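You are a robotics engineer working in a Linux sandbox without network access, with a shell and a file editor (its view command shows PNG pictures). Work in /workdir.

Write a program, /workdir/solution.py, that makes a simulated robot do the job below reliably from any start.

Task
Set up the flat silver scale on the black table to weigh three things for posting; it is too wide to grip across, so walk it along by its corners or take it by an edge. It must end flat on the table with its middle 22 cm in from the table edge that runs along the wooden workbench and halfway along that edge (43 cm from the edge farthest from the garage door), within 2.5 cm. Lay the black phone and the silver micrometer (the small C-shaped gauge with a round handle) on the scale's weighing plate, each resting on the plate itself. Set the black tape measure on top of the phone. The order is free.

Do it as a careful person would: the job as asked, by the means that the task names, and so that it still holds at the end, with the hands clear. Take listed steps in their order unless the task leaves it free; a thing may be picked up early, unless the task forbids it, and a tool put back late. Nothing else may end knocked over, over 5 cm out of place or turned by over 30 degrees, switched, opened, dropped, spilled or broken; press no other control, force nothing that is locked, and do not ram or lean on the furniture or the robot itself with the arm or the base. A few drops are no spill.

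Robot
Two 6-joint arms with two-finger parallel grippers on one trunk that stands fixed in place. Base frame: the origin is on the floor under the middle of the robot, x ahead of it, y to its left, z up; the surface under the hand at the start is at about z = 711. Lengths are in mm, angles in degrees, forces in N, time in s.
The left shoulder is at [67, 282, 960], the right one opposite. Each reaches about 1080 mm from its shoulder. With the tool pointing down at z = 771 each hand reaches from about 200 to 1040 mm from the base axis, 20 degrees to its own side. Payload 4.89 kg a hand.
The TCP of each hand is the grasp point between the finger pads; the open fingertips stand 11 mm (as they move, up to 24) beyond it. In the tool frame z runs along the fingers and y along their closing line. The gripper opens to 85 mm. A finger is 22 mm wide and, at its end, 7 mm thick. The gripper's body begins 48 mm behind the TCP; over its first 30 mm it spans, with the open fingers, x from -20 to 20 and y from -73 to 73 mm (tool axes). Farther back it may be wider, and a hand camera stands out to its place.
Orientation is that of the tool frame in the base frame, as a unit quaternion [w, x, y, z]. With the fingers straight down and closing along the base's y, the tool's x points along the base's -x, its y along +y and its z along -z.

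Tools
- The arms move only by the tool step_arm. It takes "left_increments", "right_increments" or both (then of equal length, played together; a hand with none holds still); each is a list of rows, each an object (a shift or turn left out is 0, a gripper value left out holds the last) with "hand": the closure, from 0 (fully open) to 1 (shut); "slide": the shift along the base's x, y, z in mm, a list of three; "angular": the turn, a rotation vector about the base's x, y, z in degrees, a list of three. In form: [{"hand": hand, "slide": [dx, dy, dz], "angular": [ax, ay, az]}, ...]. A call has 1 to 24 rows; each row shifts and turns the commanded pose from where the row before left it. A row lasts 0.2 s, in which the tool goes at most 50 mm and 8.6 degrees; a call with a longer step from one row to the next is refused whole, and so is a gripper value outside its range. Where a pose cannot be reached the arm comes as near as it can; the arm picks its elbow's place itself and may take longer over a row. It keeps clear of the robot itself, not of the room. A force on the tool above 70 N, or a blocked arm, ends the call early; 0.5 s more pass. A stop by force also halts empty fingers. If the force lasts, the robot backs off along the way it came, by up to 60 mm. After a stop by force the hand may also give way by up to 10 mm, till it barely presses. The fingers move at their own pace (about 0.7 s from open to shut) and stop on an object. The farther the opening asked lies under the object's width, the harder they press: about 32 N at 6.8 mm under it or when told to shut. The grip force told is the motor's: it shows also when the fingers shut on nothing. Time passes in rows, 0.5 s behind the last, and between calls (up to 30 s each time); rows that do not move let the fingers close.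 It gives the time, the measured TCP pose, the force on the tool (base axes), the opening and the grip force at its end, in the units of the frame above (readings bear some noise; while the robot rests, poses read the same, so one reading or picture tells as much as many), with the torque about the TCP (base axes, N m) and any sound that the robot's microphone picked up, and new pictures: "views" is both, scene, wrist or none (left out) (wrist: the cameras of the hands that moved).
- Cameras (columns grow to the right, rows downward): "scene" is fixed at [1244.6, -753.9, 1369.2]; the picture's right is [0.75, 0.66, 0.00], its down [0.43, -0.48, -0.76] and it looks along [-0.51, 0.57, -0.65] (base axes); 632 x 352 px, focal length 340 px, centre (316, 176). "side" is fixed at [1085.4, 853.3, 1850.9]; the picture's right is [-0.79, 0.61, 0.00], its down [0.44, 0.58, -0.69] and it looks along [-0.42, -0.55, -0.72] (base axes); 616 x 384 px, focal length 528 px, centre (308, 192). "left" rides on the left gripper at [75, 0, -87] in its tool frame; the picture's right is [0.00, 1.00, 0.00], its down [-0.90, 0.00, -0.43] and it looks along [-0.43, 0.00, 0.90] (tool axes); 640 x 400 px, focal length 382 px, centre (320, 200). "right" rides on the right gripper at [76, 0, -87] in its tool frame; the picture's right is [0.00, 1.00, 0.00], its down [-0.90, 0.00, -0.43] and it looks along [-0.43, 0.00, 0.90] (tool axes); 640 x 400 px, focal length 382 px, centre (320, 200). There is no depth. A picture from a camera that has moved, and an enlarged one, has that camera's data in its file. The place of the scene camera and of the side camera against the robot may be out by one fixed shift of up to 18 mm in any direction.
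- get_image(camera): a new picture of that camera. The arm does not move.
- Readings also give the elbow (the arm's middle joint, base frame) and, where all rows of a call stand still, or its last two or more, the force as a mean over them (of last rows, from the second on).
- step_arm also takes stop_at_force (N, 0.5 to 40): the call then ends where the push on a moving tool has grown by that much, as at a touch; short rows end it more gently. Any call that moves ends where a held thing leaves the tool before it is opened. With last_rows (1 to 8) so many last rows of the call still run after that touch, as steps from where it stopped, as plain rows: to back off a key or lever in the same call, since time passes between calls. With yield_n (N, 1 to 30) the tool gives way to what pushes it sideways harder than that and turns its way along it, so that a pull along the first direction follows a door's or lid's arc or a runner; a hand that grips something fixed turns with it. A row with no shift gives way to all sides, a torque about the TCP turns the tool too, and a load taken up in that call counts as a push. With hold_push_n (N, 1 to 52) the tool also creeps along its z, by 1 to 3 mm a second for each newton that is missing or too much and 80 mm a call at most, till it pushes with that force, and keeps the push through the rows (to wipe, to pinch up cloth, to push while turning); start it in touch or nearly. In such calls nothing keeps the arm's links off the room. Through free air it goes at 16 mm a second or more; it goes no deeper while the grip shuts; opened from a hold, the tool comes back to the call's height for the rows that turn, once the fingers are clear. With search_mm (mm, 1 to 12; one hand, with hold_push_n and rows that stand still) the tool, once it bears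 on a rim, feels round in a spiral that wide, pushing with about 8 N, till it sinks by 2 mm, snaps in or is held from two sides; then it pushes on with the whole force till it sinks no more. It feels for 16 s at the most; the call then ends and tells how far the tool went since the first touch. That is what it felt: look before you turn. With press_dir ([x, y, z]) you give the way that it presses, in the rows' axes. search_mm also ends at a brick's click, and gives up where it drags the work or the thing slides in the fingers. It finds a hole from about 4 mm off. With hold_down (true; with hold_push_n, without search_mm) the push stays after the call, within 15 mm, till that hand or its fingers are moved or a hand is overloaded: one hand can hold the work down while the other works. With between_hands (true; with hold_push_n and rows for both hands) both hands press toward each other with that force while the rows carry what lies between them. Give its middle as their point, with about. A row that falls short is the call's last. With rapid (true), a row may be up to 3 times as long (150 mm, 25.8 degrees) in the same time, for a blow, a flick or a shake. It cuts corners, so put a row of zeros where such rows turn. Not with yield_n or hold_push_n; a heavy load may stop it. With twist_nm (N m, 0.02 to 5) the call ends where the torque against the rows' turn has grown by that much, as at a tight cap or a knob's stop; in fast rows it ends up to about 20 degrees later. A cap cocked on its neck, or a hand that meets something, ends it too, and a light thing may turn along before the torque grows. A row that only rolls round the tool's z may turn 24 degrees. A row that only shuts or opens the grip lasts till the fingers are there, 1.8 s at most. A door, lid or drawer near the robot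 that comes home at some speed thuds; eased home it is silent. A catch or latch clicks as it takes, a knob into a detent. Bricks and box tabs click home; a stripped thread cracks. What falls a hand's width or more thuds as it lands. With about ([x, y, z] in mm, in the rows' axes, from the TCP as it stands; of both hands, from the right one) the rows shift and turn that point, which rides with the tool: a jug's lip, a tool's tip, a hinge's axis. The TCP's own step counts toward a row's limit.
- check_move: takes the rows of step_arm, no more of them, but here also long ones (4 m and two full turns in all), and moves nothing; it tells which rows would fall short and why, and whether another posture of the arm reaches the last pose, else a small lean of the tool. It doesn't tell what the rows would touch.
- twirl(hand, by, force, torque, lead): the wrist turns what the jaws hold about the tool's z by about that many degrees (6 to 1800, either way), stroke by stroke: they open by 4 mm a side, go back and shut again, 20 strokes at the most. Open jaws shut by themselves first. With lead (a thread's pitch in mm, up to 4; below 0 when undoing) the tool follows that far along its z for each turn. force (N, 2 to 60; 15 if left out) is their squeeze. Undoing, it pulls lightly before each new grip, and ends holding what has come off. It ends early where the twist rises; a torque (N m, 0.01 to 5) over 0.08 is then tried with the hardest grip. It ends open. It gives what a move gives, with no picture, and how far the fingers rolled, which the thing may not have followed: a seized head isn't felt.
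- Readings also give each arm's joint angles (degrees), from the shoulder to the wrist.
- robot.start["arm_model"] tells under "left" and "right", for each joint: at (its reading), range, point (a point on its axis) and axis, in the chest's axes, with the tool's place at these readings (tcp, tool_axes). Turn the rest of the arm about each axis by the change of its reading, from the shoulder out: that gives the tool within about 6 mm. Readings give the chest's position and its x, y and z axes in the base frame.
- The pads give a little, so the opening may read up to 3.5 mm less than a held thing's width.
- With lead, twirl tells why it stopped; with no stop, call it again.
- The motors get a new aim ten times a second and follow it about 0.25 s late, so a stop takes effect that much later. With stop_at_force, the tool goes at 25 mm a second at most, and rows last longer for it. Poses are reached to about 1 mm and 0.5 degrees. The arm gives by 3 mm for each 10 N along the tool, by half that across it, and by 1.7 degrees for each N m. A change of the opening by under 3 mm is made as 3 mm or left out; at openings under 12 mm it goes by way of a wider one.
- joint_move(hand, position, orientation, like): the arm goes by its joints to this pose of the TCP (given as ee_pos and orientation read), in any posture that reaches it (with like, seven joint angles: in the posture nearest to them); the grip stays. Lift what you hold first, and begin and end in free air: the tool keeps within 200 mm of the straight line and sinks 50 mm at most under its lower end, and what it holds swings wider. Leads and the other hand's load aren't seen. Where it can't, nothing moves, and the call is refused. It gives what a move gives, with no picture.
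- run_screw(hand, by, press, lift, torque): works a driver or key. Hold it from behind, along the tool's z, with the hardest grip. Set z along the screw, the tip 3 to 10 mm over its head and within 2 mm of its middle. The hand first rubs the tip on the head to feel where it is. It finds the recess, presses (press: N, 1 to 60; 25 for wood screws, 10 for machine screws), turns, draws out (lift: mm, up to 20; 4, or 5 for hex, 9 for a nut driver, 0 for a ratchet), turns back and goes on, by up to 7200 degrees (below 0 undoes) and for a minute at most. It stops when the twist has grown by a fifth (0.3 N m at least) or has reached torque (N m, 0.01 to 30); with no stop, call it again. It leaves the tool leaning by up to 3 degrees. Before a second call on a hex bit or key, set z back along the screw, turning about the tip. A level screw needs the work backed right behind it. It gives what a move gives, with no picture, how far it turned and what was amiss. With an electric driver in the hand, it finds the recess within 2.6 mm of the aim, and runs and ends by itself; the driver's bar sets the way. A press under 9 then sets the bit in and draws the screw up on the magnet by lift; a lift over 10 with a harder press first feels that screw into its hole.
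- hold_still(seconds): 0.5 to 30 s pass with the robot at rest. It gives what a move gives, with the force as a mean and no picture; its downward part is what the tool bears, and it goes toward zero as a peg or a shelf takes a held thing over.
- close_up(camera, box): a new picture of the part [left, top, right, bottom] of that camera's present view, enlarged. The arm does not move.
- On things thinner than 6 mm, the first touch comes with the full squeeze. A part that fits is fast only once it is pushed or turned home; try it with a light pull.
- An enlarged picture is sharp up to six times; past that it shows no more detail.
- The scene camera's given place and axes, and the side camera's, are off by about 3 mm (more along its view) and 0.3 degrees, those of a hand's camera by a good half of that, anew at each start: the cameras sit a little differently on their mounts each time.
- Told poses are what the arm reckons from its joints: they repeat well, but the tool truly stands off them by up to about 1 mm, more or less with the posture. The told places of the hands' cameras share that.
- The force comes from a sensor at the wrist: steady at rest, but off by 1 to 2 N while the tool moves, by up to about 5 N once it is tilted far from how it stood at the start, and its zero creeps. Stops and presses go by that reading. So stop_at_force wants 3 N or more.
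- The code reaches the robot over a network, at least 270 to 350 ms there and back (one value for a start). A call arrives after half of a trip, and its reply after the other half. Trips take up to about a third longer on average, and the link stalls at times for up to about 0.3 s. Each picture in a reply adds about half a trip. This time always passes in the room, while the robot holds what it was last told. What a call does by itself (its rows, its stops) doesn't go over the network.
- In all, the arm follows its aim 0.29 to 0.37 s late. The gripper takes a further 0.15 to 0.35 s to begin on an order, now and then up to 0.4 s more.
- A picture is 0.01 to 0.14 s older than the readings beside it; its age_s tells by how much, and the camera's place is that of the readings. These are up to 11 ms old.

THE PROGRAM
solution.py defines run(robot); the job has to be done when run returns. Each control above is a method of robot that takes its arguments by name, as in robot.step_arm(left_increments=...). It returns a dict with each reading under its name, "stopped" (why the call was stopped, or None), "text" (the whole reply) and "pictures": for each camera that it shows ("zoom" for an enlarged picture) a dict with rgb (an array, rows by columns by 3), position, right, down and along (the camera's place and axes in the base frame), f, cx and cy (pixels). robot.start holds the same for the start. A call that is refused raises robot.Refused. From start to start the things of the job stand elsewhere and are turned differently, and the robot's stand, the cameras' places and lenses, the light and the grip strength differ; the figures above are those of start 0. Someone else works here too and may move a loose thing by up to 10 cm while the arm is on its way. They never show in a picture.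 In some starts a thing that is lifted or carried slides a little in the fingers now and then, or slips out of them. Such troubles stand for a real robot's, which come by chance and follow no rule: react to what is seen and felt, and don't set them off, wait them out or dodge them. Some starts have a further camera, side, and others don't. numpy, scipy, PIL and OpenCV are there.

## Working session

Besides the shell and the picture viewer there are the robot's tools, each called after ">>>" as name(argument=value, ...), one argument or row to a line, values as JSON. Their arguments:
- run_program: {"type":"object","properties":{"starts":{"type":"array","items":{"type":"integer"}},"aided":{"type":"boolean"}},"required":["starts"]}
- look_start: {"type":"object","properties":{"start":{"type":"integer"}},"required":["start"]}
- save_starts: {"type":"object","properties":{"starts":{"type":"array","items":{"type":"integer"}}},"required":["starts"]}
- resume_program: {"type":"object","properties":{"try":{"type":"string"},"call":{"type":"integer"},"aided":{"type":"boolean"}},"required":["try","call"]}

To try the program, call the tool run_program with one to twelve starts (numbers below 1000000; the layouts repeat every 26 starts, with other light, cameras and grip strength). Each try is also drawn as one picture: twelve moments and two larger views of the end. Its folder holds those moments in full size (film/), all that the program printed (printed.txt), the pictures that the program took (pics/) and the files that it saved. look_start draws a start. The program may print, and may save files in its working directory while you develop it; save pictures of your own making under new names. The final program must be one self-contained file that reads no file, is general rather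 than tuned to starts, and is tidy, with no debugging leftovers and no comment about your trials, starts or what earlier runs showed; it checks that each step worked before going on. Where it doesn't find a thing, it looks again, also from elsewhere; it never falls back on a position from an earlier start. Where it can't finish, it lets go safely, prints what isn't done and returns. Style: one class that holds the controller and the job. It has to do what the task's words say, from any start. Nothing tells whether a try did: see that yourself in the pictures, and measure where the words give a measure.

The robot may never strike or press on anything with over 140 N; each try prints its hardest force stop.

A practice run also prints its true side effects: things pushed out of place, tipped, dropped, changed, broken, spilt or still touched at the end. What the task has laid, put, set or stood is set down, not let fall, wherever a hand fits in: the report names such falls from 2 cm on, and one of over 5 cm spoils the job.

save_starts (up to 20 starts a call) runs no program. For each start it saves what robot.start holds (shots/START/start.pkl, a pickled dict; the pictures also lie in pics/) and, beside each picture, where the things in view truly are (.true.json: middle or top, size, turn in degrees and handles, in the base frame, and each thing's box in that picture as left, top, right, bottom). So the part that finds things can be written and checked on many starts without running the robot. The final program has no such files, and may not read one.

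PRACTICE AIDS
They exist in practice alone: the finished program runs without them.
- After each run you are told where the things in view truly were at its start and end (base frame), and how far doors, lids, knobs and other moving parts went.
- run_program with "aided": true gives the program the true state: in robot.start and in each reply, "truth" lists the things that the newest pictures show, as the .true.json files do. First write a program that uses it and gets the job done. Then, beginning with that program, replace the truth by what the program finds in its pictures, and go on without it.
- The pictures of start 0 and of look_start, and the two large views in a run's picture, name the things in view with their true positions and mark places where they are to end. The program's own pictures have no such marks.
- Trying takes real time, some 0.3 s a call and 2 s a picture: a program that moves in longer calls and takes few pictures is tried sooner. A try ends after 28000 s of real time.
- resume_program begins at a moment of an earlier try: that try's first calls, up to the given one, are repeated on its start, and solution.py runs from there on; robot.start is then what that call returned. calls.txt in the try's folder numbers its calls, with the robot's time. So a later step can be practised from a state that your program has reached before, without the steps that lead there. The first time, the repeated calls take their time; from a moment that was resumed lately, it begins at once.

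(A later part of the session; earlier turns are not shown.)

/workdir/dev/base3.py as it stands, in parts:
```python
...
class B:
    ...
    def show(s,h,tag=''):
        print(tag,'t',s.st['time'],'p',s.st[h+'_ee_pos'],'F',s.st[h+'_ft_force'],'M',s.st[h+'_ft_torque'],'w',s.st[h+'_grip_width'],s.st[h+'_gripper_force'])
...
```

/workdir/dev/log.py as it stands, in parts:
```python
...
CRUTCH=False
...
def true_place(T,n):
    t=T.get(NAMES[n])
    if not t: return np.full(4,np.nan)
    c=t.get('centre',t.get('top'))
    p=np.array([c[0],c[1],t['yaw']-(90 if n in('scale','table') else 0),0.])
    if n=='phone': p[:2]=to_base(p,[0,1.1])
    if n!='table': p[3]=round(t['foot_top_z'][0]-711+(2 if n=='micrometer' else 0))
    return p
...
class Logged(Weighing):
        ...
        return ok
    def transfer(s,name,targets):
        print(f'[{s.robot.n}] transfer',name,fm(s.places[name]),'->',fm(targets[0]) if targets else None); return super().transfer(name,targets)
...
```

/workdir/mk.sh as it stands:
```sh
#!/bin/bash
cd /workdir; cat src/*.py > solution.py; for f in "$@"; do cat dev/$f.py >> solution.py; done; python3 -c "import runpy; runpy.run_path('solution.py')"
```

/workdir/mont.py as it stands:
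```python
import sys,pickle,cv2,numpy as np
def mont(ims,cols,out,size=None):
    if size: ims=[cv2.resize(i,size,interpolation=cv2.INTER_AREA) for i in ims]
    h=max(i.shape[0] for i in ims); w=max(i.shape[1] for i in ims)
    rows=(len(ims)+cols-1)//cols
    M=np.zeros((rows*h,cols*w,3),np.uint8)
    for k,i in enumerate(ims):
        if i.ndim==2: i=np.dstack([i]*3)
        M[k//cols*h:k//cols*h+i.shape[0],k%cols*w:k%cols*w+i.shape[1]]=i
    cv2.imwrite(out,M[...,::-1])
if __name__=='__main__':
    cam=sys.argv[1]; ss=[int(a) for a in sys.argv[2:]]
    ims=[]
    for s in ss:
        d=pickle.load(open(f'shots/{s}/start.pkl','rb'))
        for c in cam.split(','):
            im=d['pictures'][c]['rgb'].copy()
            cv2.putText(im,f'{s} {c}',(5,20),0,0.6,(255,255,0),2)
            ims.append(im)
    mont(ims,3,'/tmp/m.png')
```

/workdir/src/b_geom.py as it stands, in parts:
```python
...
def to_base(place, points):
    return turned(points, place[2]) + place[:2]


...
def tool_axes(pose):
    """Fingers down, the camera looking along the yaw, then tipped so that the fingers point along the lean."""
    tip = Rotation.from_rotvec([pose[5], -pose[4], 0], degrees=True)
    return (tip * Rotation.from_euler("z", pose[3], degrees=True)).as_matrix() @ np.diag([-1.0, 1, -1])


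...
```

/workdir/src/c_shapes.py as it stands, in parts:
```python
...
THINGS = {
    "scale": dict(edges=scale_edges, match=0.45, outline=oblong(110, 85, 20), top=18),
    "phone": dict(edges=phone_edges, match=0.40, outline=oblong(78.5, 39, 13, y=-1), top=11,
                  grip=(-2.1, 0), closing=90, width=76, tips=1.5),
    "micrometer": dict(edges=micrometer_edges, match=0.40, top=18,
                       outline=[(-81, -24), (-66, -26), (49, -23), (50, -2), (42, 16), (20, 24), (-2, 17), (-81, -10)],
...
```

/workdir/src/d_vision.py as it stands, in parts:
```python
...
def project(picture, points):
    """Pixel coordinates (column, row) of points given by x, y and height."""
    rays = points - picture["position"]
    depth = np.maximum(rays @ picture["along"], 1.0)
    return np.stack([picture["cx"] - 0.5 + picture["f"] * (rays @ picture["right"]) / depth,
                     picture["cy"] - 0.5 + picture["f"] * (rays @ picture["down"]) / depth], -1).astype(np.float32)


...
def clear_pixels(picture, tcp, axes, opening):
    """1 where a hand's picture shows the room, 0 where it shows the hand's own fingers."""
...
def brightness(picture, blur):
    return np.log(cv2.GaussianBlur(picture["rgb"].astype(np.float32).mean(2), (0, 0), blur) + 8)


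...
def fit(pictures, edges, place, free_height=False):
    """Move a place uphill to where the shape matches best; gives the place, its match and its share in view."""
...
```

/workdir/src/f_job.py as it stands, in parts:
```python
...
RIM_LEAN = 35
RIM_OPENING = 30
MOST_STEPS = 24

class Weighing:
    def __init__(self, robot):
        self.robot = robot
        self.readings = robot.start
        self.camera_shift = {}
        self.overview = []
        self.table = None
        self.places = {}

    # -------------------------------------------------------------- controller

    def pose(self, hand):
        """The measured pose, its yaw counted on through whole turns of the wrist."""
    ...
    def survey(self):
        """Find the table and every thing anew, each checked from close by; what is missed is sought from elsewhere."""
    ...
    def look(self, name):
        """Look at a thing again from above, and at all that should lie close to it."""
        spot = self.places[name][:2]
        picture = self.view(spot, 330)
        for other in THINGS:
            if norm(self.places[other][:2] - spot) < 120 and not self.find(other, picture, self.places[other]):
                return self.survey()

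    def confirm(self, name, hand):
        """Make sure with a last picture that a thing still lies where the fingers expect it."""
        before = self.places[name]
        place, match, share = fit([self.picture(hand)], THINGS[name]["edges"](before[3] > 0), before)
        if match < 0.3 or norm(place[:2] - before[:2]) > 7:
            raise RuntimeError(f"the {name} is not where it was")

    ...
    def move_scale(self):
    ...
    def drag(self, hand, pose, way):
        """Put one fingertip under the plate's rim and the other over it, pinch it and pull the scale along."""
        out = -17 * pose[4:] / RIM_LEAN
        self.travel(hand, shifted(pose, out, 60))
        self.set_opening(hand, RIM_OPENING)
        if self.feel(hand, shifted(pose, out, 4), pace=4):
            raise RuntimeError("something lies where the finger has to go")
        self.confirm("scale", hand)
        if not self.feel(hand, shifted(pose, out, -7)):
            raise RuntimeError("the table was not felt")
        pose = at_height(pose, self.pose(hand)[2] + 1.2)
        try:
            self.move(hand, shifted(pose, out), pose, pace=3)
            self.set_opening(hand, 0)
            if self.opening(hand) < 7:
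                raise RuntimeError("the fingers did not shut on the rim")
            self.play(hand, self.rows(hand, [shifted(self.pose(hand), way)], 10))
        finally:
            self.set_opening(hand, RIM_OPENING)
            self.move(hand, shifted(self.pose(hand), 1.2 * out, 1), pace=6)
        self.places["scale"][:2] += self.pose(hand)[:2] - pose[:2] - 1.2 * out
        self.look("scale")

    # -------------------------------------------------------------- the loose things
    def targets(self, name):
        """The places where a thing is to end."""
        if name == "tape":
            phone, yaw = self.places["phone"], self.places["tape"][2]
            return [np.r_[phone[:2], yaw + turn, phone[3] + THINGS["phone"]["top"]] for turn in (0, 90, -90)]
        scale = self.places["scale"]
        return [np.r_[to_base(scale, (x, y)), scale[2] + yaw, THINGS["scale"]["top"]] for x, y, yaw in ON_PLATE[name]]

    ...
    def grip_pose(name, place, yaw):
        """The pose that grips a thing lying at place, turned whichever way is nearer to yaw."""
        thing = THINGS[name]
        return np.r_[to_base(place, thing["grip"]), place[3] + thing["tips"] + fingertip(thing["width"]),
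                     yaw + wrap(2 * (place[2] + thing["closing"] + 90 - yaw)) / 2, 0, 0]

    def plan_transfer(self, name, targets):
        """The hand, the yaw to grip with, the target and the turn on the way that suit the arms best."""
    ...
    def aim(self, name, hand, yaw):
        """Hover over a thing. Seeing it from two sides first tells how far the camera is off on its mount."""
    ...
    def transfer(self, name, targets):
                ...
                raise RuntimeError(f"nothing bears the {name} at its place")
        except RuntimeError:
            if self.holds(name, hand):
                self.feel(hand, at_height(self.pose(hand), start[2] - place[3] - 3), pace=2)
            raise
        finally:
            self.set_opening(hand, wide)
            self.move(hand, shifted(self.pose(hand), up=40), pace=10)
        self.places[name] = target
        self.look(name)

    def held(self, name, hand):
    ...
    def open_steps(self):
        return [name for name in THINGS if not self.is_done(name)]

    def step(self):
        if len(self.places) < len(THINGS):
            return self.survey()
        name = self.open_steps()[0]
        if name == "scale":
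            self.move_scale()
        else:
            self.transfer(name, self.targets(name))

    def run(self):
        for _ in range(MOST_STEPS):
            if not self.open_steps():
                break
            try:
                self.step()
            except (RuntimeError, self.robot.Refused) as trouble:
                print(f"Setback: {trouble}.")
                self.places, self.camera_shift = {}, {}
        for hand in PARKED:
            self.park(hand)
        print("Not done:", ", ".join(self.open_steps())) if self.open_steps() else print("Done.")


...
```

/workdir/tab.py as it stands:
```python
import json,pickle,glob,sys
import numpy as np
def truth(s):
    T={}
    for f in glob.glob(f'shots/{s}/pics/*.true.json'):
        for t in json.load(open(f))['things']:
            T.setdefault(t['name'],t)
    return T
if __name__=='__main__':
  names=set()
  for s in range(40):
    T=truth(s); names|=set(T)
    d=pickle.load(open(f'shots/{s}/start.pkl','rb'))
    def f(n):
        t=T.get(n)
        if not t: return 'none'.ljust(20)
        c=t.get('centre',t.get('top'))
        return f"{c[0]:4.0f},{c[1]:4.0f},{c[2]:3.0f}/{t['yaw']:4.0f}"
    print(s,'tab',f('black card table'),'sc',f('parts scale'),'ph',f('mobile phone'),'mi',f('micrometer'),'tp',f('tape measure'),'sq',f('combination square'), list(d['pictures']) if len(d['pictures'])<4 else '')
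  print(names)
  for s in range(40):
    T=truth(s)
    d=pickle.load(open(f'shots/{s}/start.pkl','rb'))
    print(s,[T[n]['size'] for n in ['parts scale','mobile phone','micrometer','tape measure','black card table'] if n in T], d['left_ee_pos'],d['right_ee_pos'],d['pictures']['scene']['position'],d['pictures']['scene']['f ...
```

```bash
cd /workdir && cat runs/014_start1/log.txt | cut -c1-170; echo; head -60 runs/014_start13/log.txt | cut -c1-170; tail -1 runs/014_start13/log.txt
```

```text
[0] survey
  [31] #5 survey scale ok 0.87 (888 32 -0 0) err (1.0 0.7 -0.1 0.0) 
  [35] #6 survey phone ok 0.62 (675 -44 346 0) err (-0.4 0.5 -0.1 0.0) 
  [40] #7 survey micrometer ok 0.76 (269 225 217 0) err (1.5 0.5 -0.4 0.0) 
  [45] #8 survey tape ok 0.55 (469 -22 296 0) err (0.6 2.4 2.1 0.0) 
[45] transfer phone (675 -44 346 0) -> (675 -164 346 0)
   plan right -14 turn 0
  [51] #9 hover phone MISS 0.39 (676 -44 166 0) err (1.1 1.1 179.9 0.0) BAD
  [55] #10 hover phone ok 0.55 (676 -45 346 0) err (0.5 -0.4 -0.1 0.0) 
   fingers 85.1->76.8 (0.5 0.2 0.1) (0.1 0.2 0.2)
  [62] MOVED phone (675 -45 -14 0)->(675 -44 -15 40) tilt 1 hand 56 w 85/77 in ['transfer', 'transfer', 'move']
  [63] STOP stopped in row 6 (right hand): the held thing left the tool; the commanded pose is now the
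  [63] MOVED phone (675 -44 -15 40)->(674 -89 -14 0) tilt 0 hand 107 w 85/66 in ['transfer', 'transfer', 'move']
Setback: the right hand did not arrive: stopped in row 6 (right hand): the held thing left the tool; the commanded pose is now the measured one.
[65] survey
  [96] #17 survey scale ok 0.86 (888 32 0 0) err (0.8 1.0 0.0 0.0) 
  [100] #18 survey phone ok 0.59 (675 -89 346 0) err (1.2 0.1 -0.3 0.0) 
  [105] #19 survey micrometer ok 0.76 (268 224 216 0) err (1.4 0.3 -0.6 0.0) 
  [110] #20 survey tape ok 0.56 (469 -22 291 0) err (0.9 2.5 -2.5 0.0) 
[112] drag left (776 80 32 -90 35 -0) way (-270 113)
Setback: the scale is not where it was.
[117] survey
  [148] #27 survey scale ok 0.85 (888 32 0 0) err (0.7 0.8 0.0 0.0) 
  [152] #28 survey phone ok 0.59 (674 -88 346 0) err (-0.6 0.9 0.3 0.0) 
  [157] #29 survey micrometer ok 0.76 (269 225 217 0) err (1.5 0.5 -0.4 0.0) 
  [162] #30 survey tape ok 0.53 (469 -22 294 0) err (1.4 2.0 0.3 0.0) 
[164] drag left (776 80 32 -90 35 -0) way (-270 113)
Setback: the scale is not where it was.
[169] survey
  [200] #37 survey scale ok 0.85 (888 32 0 0) err (0.7 1.0 0.0 0.0) 
  [204] #38 survey phone ok 0.60 (675 -89 346 0) err (0.3 0.3 0.2 0.0) 
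  [209] #39 survey micrometer ok 0.76 (269 224 217 0) err (1.5 0.3 -0.4 0.0) 
  [214] #40 survey tape ok 0.56 (469 -21 296 0) err (0.7 2.6 2.4 0.0) 
[216] drag left (776 80 32 -90 35 -0) way (-270 113)
Setback: the scale is not where it was.
[221] survey
  [252] #47 survey scale ok 0.86 (888 32 -0 0) err (0.6 0.9 -0.1 0.0) 
  [256] #48 survey phone ok 0.59 (676 -89 346 0) err (1.2 0.3 -0.2 0.0) 
  [261] #49 survey micrometer ok 0.77 (269 224 216 0) err (1.6 0.4 -0.6 0.0) 
  [266] #50 survey tape ok 0.54 (469 -22 296 0) err (0.8 2.3 2.0 0.0) 
[268] drag left (776 80 32 90 35 -0) way (-269 113)
  [276] MOVED scale (887 31 0 0)->(892 31 0 0) tilt 0 hand 126 w 13/85 in ['drag', 'set_opening', 'set_opening']
   fingers 29.4->12.8 (-0.7 0.0 1.0) (-3.9 0.7 3.6)
  [277] MOVED scale (892 31 0 0)->(676 117 -2 0) tilt 0 hand 361 w 12/85 in ['move_scale', 'drag', 'drag']
  [278] MOVED scale (676 117 -2 0)->(623 139 -3 0) tilt 0 hand 188 w 12/85 in ['move_scale', 'drag', 'drag']
   fingers 12.2->30.4 (4.3 -1.9 3.6) (-0.4 -0.1 0.6)
  [285] #52 look scale ok 0.75 (624 140 357 0) err (1.5 0.9 0.1 0.0) 
[285] transfer phone (676 -89 346 0) -> (605 108 357 18)
   plan right -14 turn 11
  [291] #53 hover phone ok 0.40 (675 -88 346 0) err (1.0 1.2 0.1 0.0) 
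  [295] #54 hover phone ok 0.58 (675 -89 346 0) err (0.5 -0.4 0.1 0.0) 
   fingers 85.1->77.1 (-0.2 -0.2 0.3) (0.4 0.4 0.1)
  [302] MOVED phone (674 -89 -14 0)->(674 -87 -14 38) tilt 0 hand 55 w 85/77 in ['transfer', 'transfer', 'move']
  [303] MOVED phone (674 -87 -14 38)->(604 109 -3 40) tilt 0 hand 208 w 85/77 in ['transfer', 'transfer', 'move']
  [306] MOVED phone (604 109 -3 40)->(603 108 -2 19) tilt 0 hand 5 w 85/77 in ['transfer', 'feel', 'move']
  [314] #57 look scale ok 0.72 (624 140 357 0) err (1.3 0.9 0.0 0.0) 
  [314] #57 look phone ok 0.69 (606 108 358 18) err (2.0 -1.5 -0.1 0.0) 
[314] transfer micrometer (269 224 216 0) -> (594 185 537 18)
   plan left 126 turn -39
  [320] #58 hover micrometer ok 0.69 (268 222 215 0) err (0.9 -1.8 -1.6 0.0) 
  [324] #59 hover micrometer ok 0.55 (265 225 216 0) err (-1.6 0.7 -0.7 0.0) 
   fingers 71.0->59.2 (0.2 0.7 1.0) (-0.9 0.4 8.2)
  [331] MOVED micrometer (267 224 -143 0)->(266 225 -143 40) tilt 3 hand 64 w 59/85 in ['transfer', 'transfer', 'move']
  [332] MOVED micrometer (266 225 -143 40)->(595 185 178 41) tilt 1 hand 312 w 59/85 in ['transfer', 'transfer', 'move']
  [335] MOVED micrometer (595 185 178 41)->(595 185 178 21) tilt 1 hand 21 w 59/85 in ['transfer', 'feel', 'move']
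  [343] #62 look scale ok 0.64 (623 140 357 0) err (0.1 0.6 0.3 0.0) 
  [343] #62 look phone ok 0.65 (605 109 358 18) err (0.6 -0.3 -0.1 0.0) 
  [343] #62 look micrometer ok 0.49 (595 185 178 18) err (0.6 0.4 0.0 0.0) 
[343] transfer tape (469 -22 296 0) -> (605 109 296 29)
   plan right 26 turn 0
  [352] #63 hover tape ok 0.66 (469 -21 296 0) err (0.7 2.5 1.7 0.0) 
   fingers 67.2->56.0 (-0.8 0.0 0.4) (-0.1 -0.3 1.0)
  [359] MOVED tape (468 -24 -66 0)->(467 -23 -66 44) tilt 0 hand 70 w 85/56 in ['transfer', 'transfer', 'move']
  [360] MOVED tape (467 -23 -66 44)->(603 107 -66 44) tilt 0 hand 189 w 85/56 in ['transfer', 'transfer', 'move']
  [363] MOVED tape (603 107 -66 44)->(604 107 -66 32) tilt 0 hand 13 w 85/56 in ['transfer', 'feel', 'move']
  [371] #66 look scale ok 0.66 (623 140 357 0) err (-0.1 0.6 0.0 0.0) 
  [371] #66 look phone ok 0.70 (605 108 358 18) err (0.5 -1.5 -0.4 0.0) 
  [371] #66 look micrometer ok 0.67 (595 185 178 18) err (0.9 0.3 0.3 0.0) 
  [371] #66 look tape ok 0.47 (605 108 293 29) err (1.1 1.0 -0.6 0.0) 
Done.
table err (2.3 1.0 0.1 0.0) real 272 cpu 41

[0] survey
  [30] #5 survey scale ok 0.87 (715 283 360 0) err (1.5 0.2 0.4 0.0) 
  [35] #6 survey phone ok 0.58 (527 -52 338 0) err (1.8 -2.6 -0.0 0.0) 
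  [40] #7 survey micrometer ok 0.83 (418 230 172 0) err (0.7 0.4 -0.1 0.0) 
  [45] #8 survey tape ok 0.47 (485 -200 45 0) err (-0.5 -1.3 3.1 0.0) 
[47] drag left (656 196 32 0 -0 35) way (-98 -142)
Setback: the scale is not where it was.
[52] survey
  [82] #15 survey scale ok 0.86 (715 283 0 0) err (1.1 0.1 0.3 0.0) 
  [87] #16 survey phone ok 0.59 (527 -52 338 0) err (1.8 -2.9 -0.2 0.0) 
  [92] #17 survey micrometer ok 0.82 (418 230 172 0) err (1.0 0.0 -0.2 0.0) 
  [97] #18 survey tape ok 0.48 (484 -200 41 0) err (-0.6 -0.6 -1.4 0.0) 
[99] drag left (656 196 32 0 -0 35) way (-97 -142)
Setback: the scale is not where it was.
[104] survey
  [134] #25 survey scale ok 0.88 (715 283 0 0) err (1.4 0.3 0.4 0.0) 
  [139] #26 survey phone ok 0.57 (527 -52 338 0) err (2.0 -2.6 -0.0 0.0) 
  [144] #27 survey micrometer ok 0.83 (418 230 172 0) err (1.1 0.0 0.0 0.0) 
  [149] #28 survey tape ok 0.47 (485 -200 45 0) err (-0.3 -1.4 3.1 0.0) 
[151] drag left (656 196 32 0 -0 35) way (-98 -142)
Setback: the scale is not where it was.
[156] survey
  [186] #35 survey scale ok 0.87 (716 283 0 0) err (1.6 -0.0 0.3 0.0) 
  [191] #36 survey phone ok 0.59 (527 -52 338 0) err (2.1 -2.6 -0.2 0.0) 
  [196] #37 survey micrometer ok 0.82 (418 230 172 0) err (1.1 -0.1 -0.1 0.0) 
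  [201] #38 survey tape ok 0.48 (484 -200 43 0) err (-0.5 -0.7 0.7 0.0) 
[203] drag left (656 196 32 0 -0 35) way (-98 -142)
Setback: the scale is not where it was.
[208] survey
  [238] #45 survey scale ok 0.86 (716 283 360 0) err (1.5 -0.1 0.4 0.0) 
  [243] #46 survey phone ok 0.58 (527 -51 338 0) err (1.7 -2.2 -0.2 0.0) 
  [248] #47 survey micrometer ok 0.82 (418 230 172 0) err (1.0 0.2 0.0 0.0) 
  [253] #48 survey tape ok 0.47 (484 -200 40 0) err (-0.6 -0.7 -1.8 0.0) 
[255] drag left (656 196 32 0 -0 35) way (-98 -142)
Setback: the scale is not where it was.
[260] survey
  [290] #55 survey scale ok 0.86 (715 283 0 0) err (1.3 0.3 0.4 0.0) 
  [295] #56 survey phone ok 0.58 (527 -52 338 0) err (1.7 -2.6 -0.0 0.0) 
  [300] #57 survey micrometer ok 0.83 (418 230 172 0) err (0.9 0.1 0.0 0.0) 
  [305] #58 survey tape ok 0.48 (485 -201 45 0) err (-0.3 -1.5 2.8 0.0) 
[307] drag left (656 196 32 0 -0 35) way (-98 -142)
Setback: the scale is not where it was.
[312] survey
  [342] #65 survey scale ok 0.87 (715 283 360 0) err (1.4 0.3 0.4 0.0) 
  [347] #66 survey phone ok 0.58 (527 -52 338 0) err (1.8 -2.6 -0.2 0.0) 
  [352] #67 survey micrometer ok 0.83 (418 230 172 0) err (1.0 0.1 0.0 0.0) 
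  [357] #68 survey tape ok 0.48 (484 -200 41 0) err (-0.6 -0.9 -1.5 0.0) 
[359] drag left (656 196 32 0 -0 35) way (-98 -142)
Setback: the scale is not where it was.
[364] survey
  [394] #75 survey scale ok 0.86 (715 283 0 0) err (1.4 0.0 0.3 0.0) 
  [399] #76 survey phone ok 0.58 (527 -51 338 0) err (1.4 -2.4 -0.2 0.0) 
  [404] #77 survey micrometer ok 0.83 (418 230 172 0) err (0.9 0.3 -0.1 0.0) 
  [409] #78 survey tape ok 0.48 (485 -200 43 0) err (-0.4 -0.9 0.6 0.0) 
[411] drag left (656 196 32 0 -0 35) way (-98 -142)
Setback: the scale is not where it was.
[416] survey
  [446] #85 survey scale ok 0.86 (715 283 0 0) err (1.4 0.1 0.4 0.0) 
  [451] #86 survey phone ok 0.59 (527 -51 338 0) err (1.7 -2.4 -0.0 0.0) 
  [456] #87 survey micrometer ok 0.83 (418 230 172 0) err (0.9 0.2 0.0 0.0) 
table err (-0.1 -2.7 -0.5 0.0) real 429 cpu 82
```

```bash
cd /workdir && cat > dev/evalv.py <<'EOF'
import sys,pickle,glob,json,time,os
sys.path.insert(0,'/workdir'); sys.path.insert(0,'/workdir/dev')
for f in sorted(glob.glob('/workdir/src/*.py')): exec(open(f).read())
from tab import truth
from mont import mont
cv2.setNumThreads(1)
NAMES={'scale':'parts scale','phone':'mobile phone','micrometer':'micrometer','tape':'tape measure','table':'black card table'}
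def true_place(T,n):
    t=T.get(NAMES[n])
    if not t: return np.full(4,np.nan)
    c=t.get('centre',t.get('top'))
    p=np.array([c[0],c[1],t['yaw']-(90 if n in('scale','table') else 0),0.])
    if n=='phone': p[:2]=to_base(p,[0,1.1])
    if n!='table':
        p[3]=round(t['foot_top_z'][0]-711+(2 if n=='micrometer' else 0))
        for h in (0,18,29):
            if abs(p[3]-h)<2.5: p[3]=h
    return p
def load(run): return pickle.load(open(f'/workdir/runs/{run}/shots.pkl','rb'))
def prep(sh):
    p=dict(sh['pic']); p['clear']=clear_pixels(p,sh['pose'][:3],tool_axes(sh['pose']),sh['w']); p['slopes']={}; p['smooth']=brightness(p,1.6); return p
def draw(p,items,zoom=1,g=0.7,text=''):
    im=(255*(p['rgb']/255.)**g).astype(np.uint8); im[p['clear']<.5,2]=120
    im=cv2.resize(im,None,fx=zoom,fy=zoom,interpolation=cv2.INTER_CUBIC)
    for e,pl,col in items:
        uv=project(p,np.c_[to_base(pl,e[:,:2]),pl[3]+e[:,2]])
        for u,v in (uv+.5)*zoom-.5:
            if abs(u)<1e4 and abs(v)<1e4: cv2.circle(im,(int(round(u)),int(round(v))),1,col,-1)
    cv2.putText(im,text,(5,18),0,.55,(255,255,0),2)
    return im
def fm(v): return '('+' '.join(f'{x:.0f}' for x in v)+')'
def f1(v): return '('+' '.join(f'{x:.1f}' for x in v)+')'
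EOF
cat > dev/show.py <<'EOF'
# show.py run:idx[:thing] ...  -> /tmp/m.png, truth drawn in green
from evalv import *
ims=[]; C={}
for a in sys.argv[1:]:
    r,i,*n=a.split(':'); S=C.setdefault(r,None) or load(r); C[r]=S; sh=S[int(i)]; p=prep(sh); items=[]
    for k in n:
        tp=true_place(sh['truth'],k); e=THINGS[k]['edges'](tp[3]>0); items.append((e,tp,(0,255,0)))
        pl,m,s=fit([p],e,tp); print(a,sh['tag'],f1(pl-tp),round(m,2),round(s,2))
    ims.append(draw(p,items,text=f'{r} {i} {sh["tag"]}'))
mont(ims,3 if len(ims)>4 or len(ims)==3 else 2,'/tmp/m.png')
EOF
python3 dev/show.py 014_start1:21:scale 014_start1:51:scale 014_start13:9:scale 014_start1:9:phone 014_start1:10:phone 014_start1:11:phone
```

```text
014_start1:21:scale confirm<drag (0.5 -1.5 1.0 0.0) 0.27 0.72
014_start1:51:scale confirm<drag (-0.5 3.6 0.1 0.0) 0.46 0.59
014_start13:9:scale confirm<drag (1.2 -0.2 -0.8 0.0) 0.28 0.46
014_start1:9:phone hover<aim (1.1 1.1 -0.0 0.0) 0.4 0.98
014_start1:10:phone hover<aim (0.4 -0.4 -0.1 0.0) 0.54 1.0
014_start1:11:phone confirm<transfer (0.1 -0.6 0.0 0.0) 0.48 0.68
```

View /tmp/m.png

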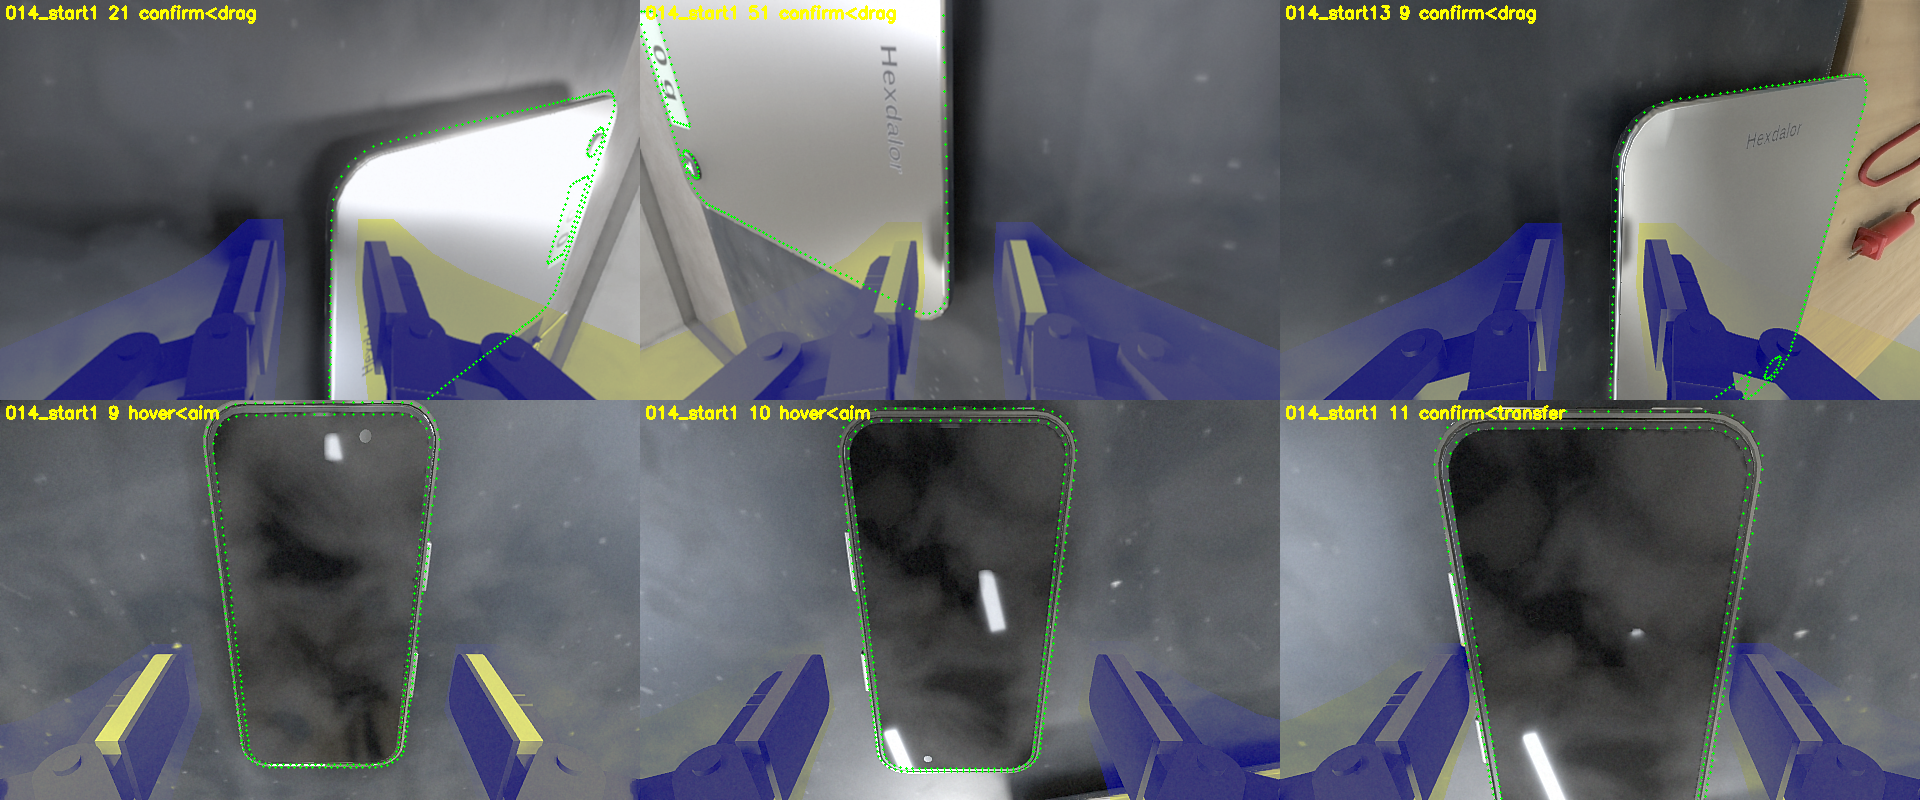

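```bash
cd /workdir && python3 - <<'EOF'
s=open('src/f_job.py').read()
s=s.replace('''        self.places = {}

    # ---''','''        self.places = {}
        self.handled = None

    # ---''')
s=s.replace('''        out = -17 * pose[4:] / RIM_LEAN
        self.travel''','''        self.handled = "scale"
        out = -17 * pose[4:] / RIM_LEAN
        self.travel''')
s=s.replace('''        self.places["scale"][:2] += self.pose(hand)[:2] - pose[:2] - 1.2 * out
        self.look("scale")
''','''        self.places["scale"][:2] += self.pose(hand)[:2] - pose[:2] - 1.2 * out
''')
s=s.replace('''        thing = THINGS[name]
        hand, yaw, target, turn = self.plan_transfer(name, targets)
        if not self.aim(name, hand, yaw):
            return self.look(name)
''','''        thing, self.handled = THINGS[name], name
        hand, yaw, target, turn = self.plan_transfer(name, targets)
        if not self.aim(name, hand, yaw):
            raise RuntimeError(f"the {name} is not where it was")
''')
s=s.replace('''        self.places[name] = target
        self.look(name)
''','''            self.places[name][:2] += self.pose(hand)[:2] - start[:2]
''')
s=s.replace('''        if len(self.places) < len(THINGS):
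            return self.survey()
        name = self.open_steps()[0]
        if name == "scale":
            self.move_scale()
        else:
            self.transfer(name, self.targets(name))
''','''        """Look at what was handled last, then go on with the first open step; tells whether there was one."""
        if len(self.places) < len(THINGS):
            self.survey()
        else:
            self.look(self.handled or "scale")
        for name in self.open_steps():
            self.move_scale() if name == "scale" else self.transfer(name, self.targets(name))
            return True
        return False
''')
s=s.replace('''            if not self.open_steps():
                break
            try:
                self.step()
''','''            try:
                if not self.step():
                    break
''')
s=s.replace('''                self.places, self.camera_shift = {}, {}
''','''                self.camera_shift = {}
''')
s=s.replace('MOST_STEPS = 24','MOST_STEPS = 16')
open('src/f_job.py','w').write(s)
s=open('dev/log.py').read()
s=s.replace('''    def transfer(s,name''','''    def confirm(s,name,hand):
        try: super().confirm(name,hand)
        except RuntimeError:
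            d=norm((true_place(s.robot.T,name)-s.places[name])[:2]); print(f'  #{len(s.shots)-1} confirm fails, truly off by {d:.0f}')
            if not CRUTCH or d>7: raise
    def transfer(s,name''')
open('dev/log.py','w').write(s)
EOF
./mk.sh log crutch
```

```text
(no output)
```

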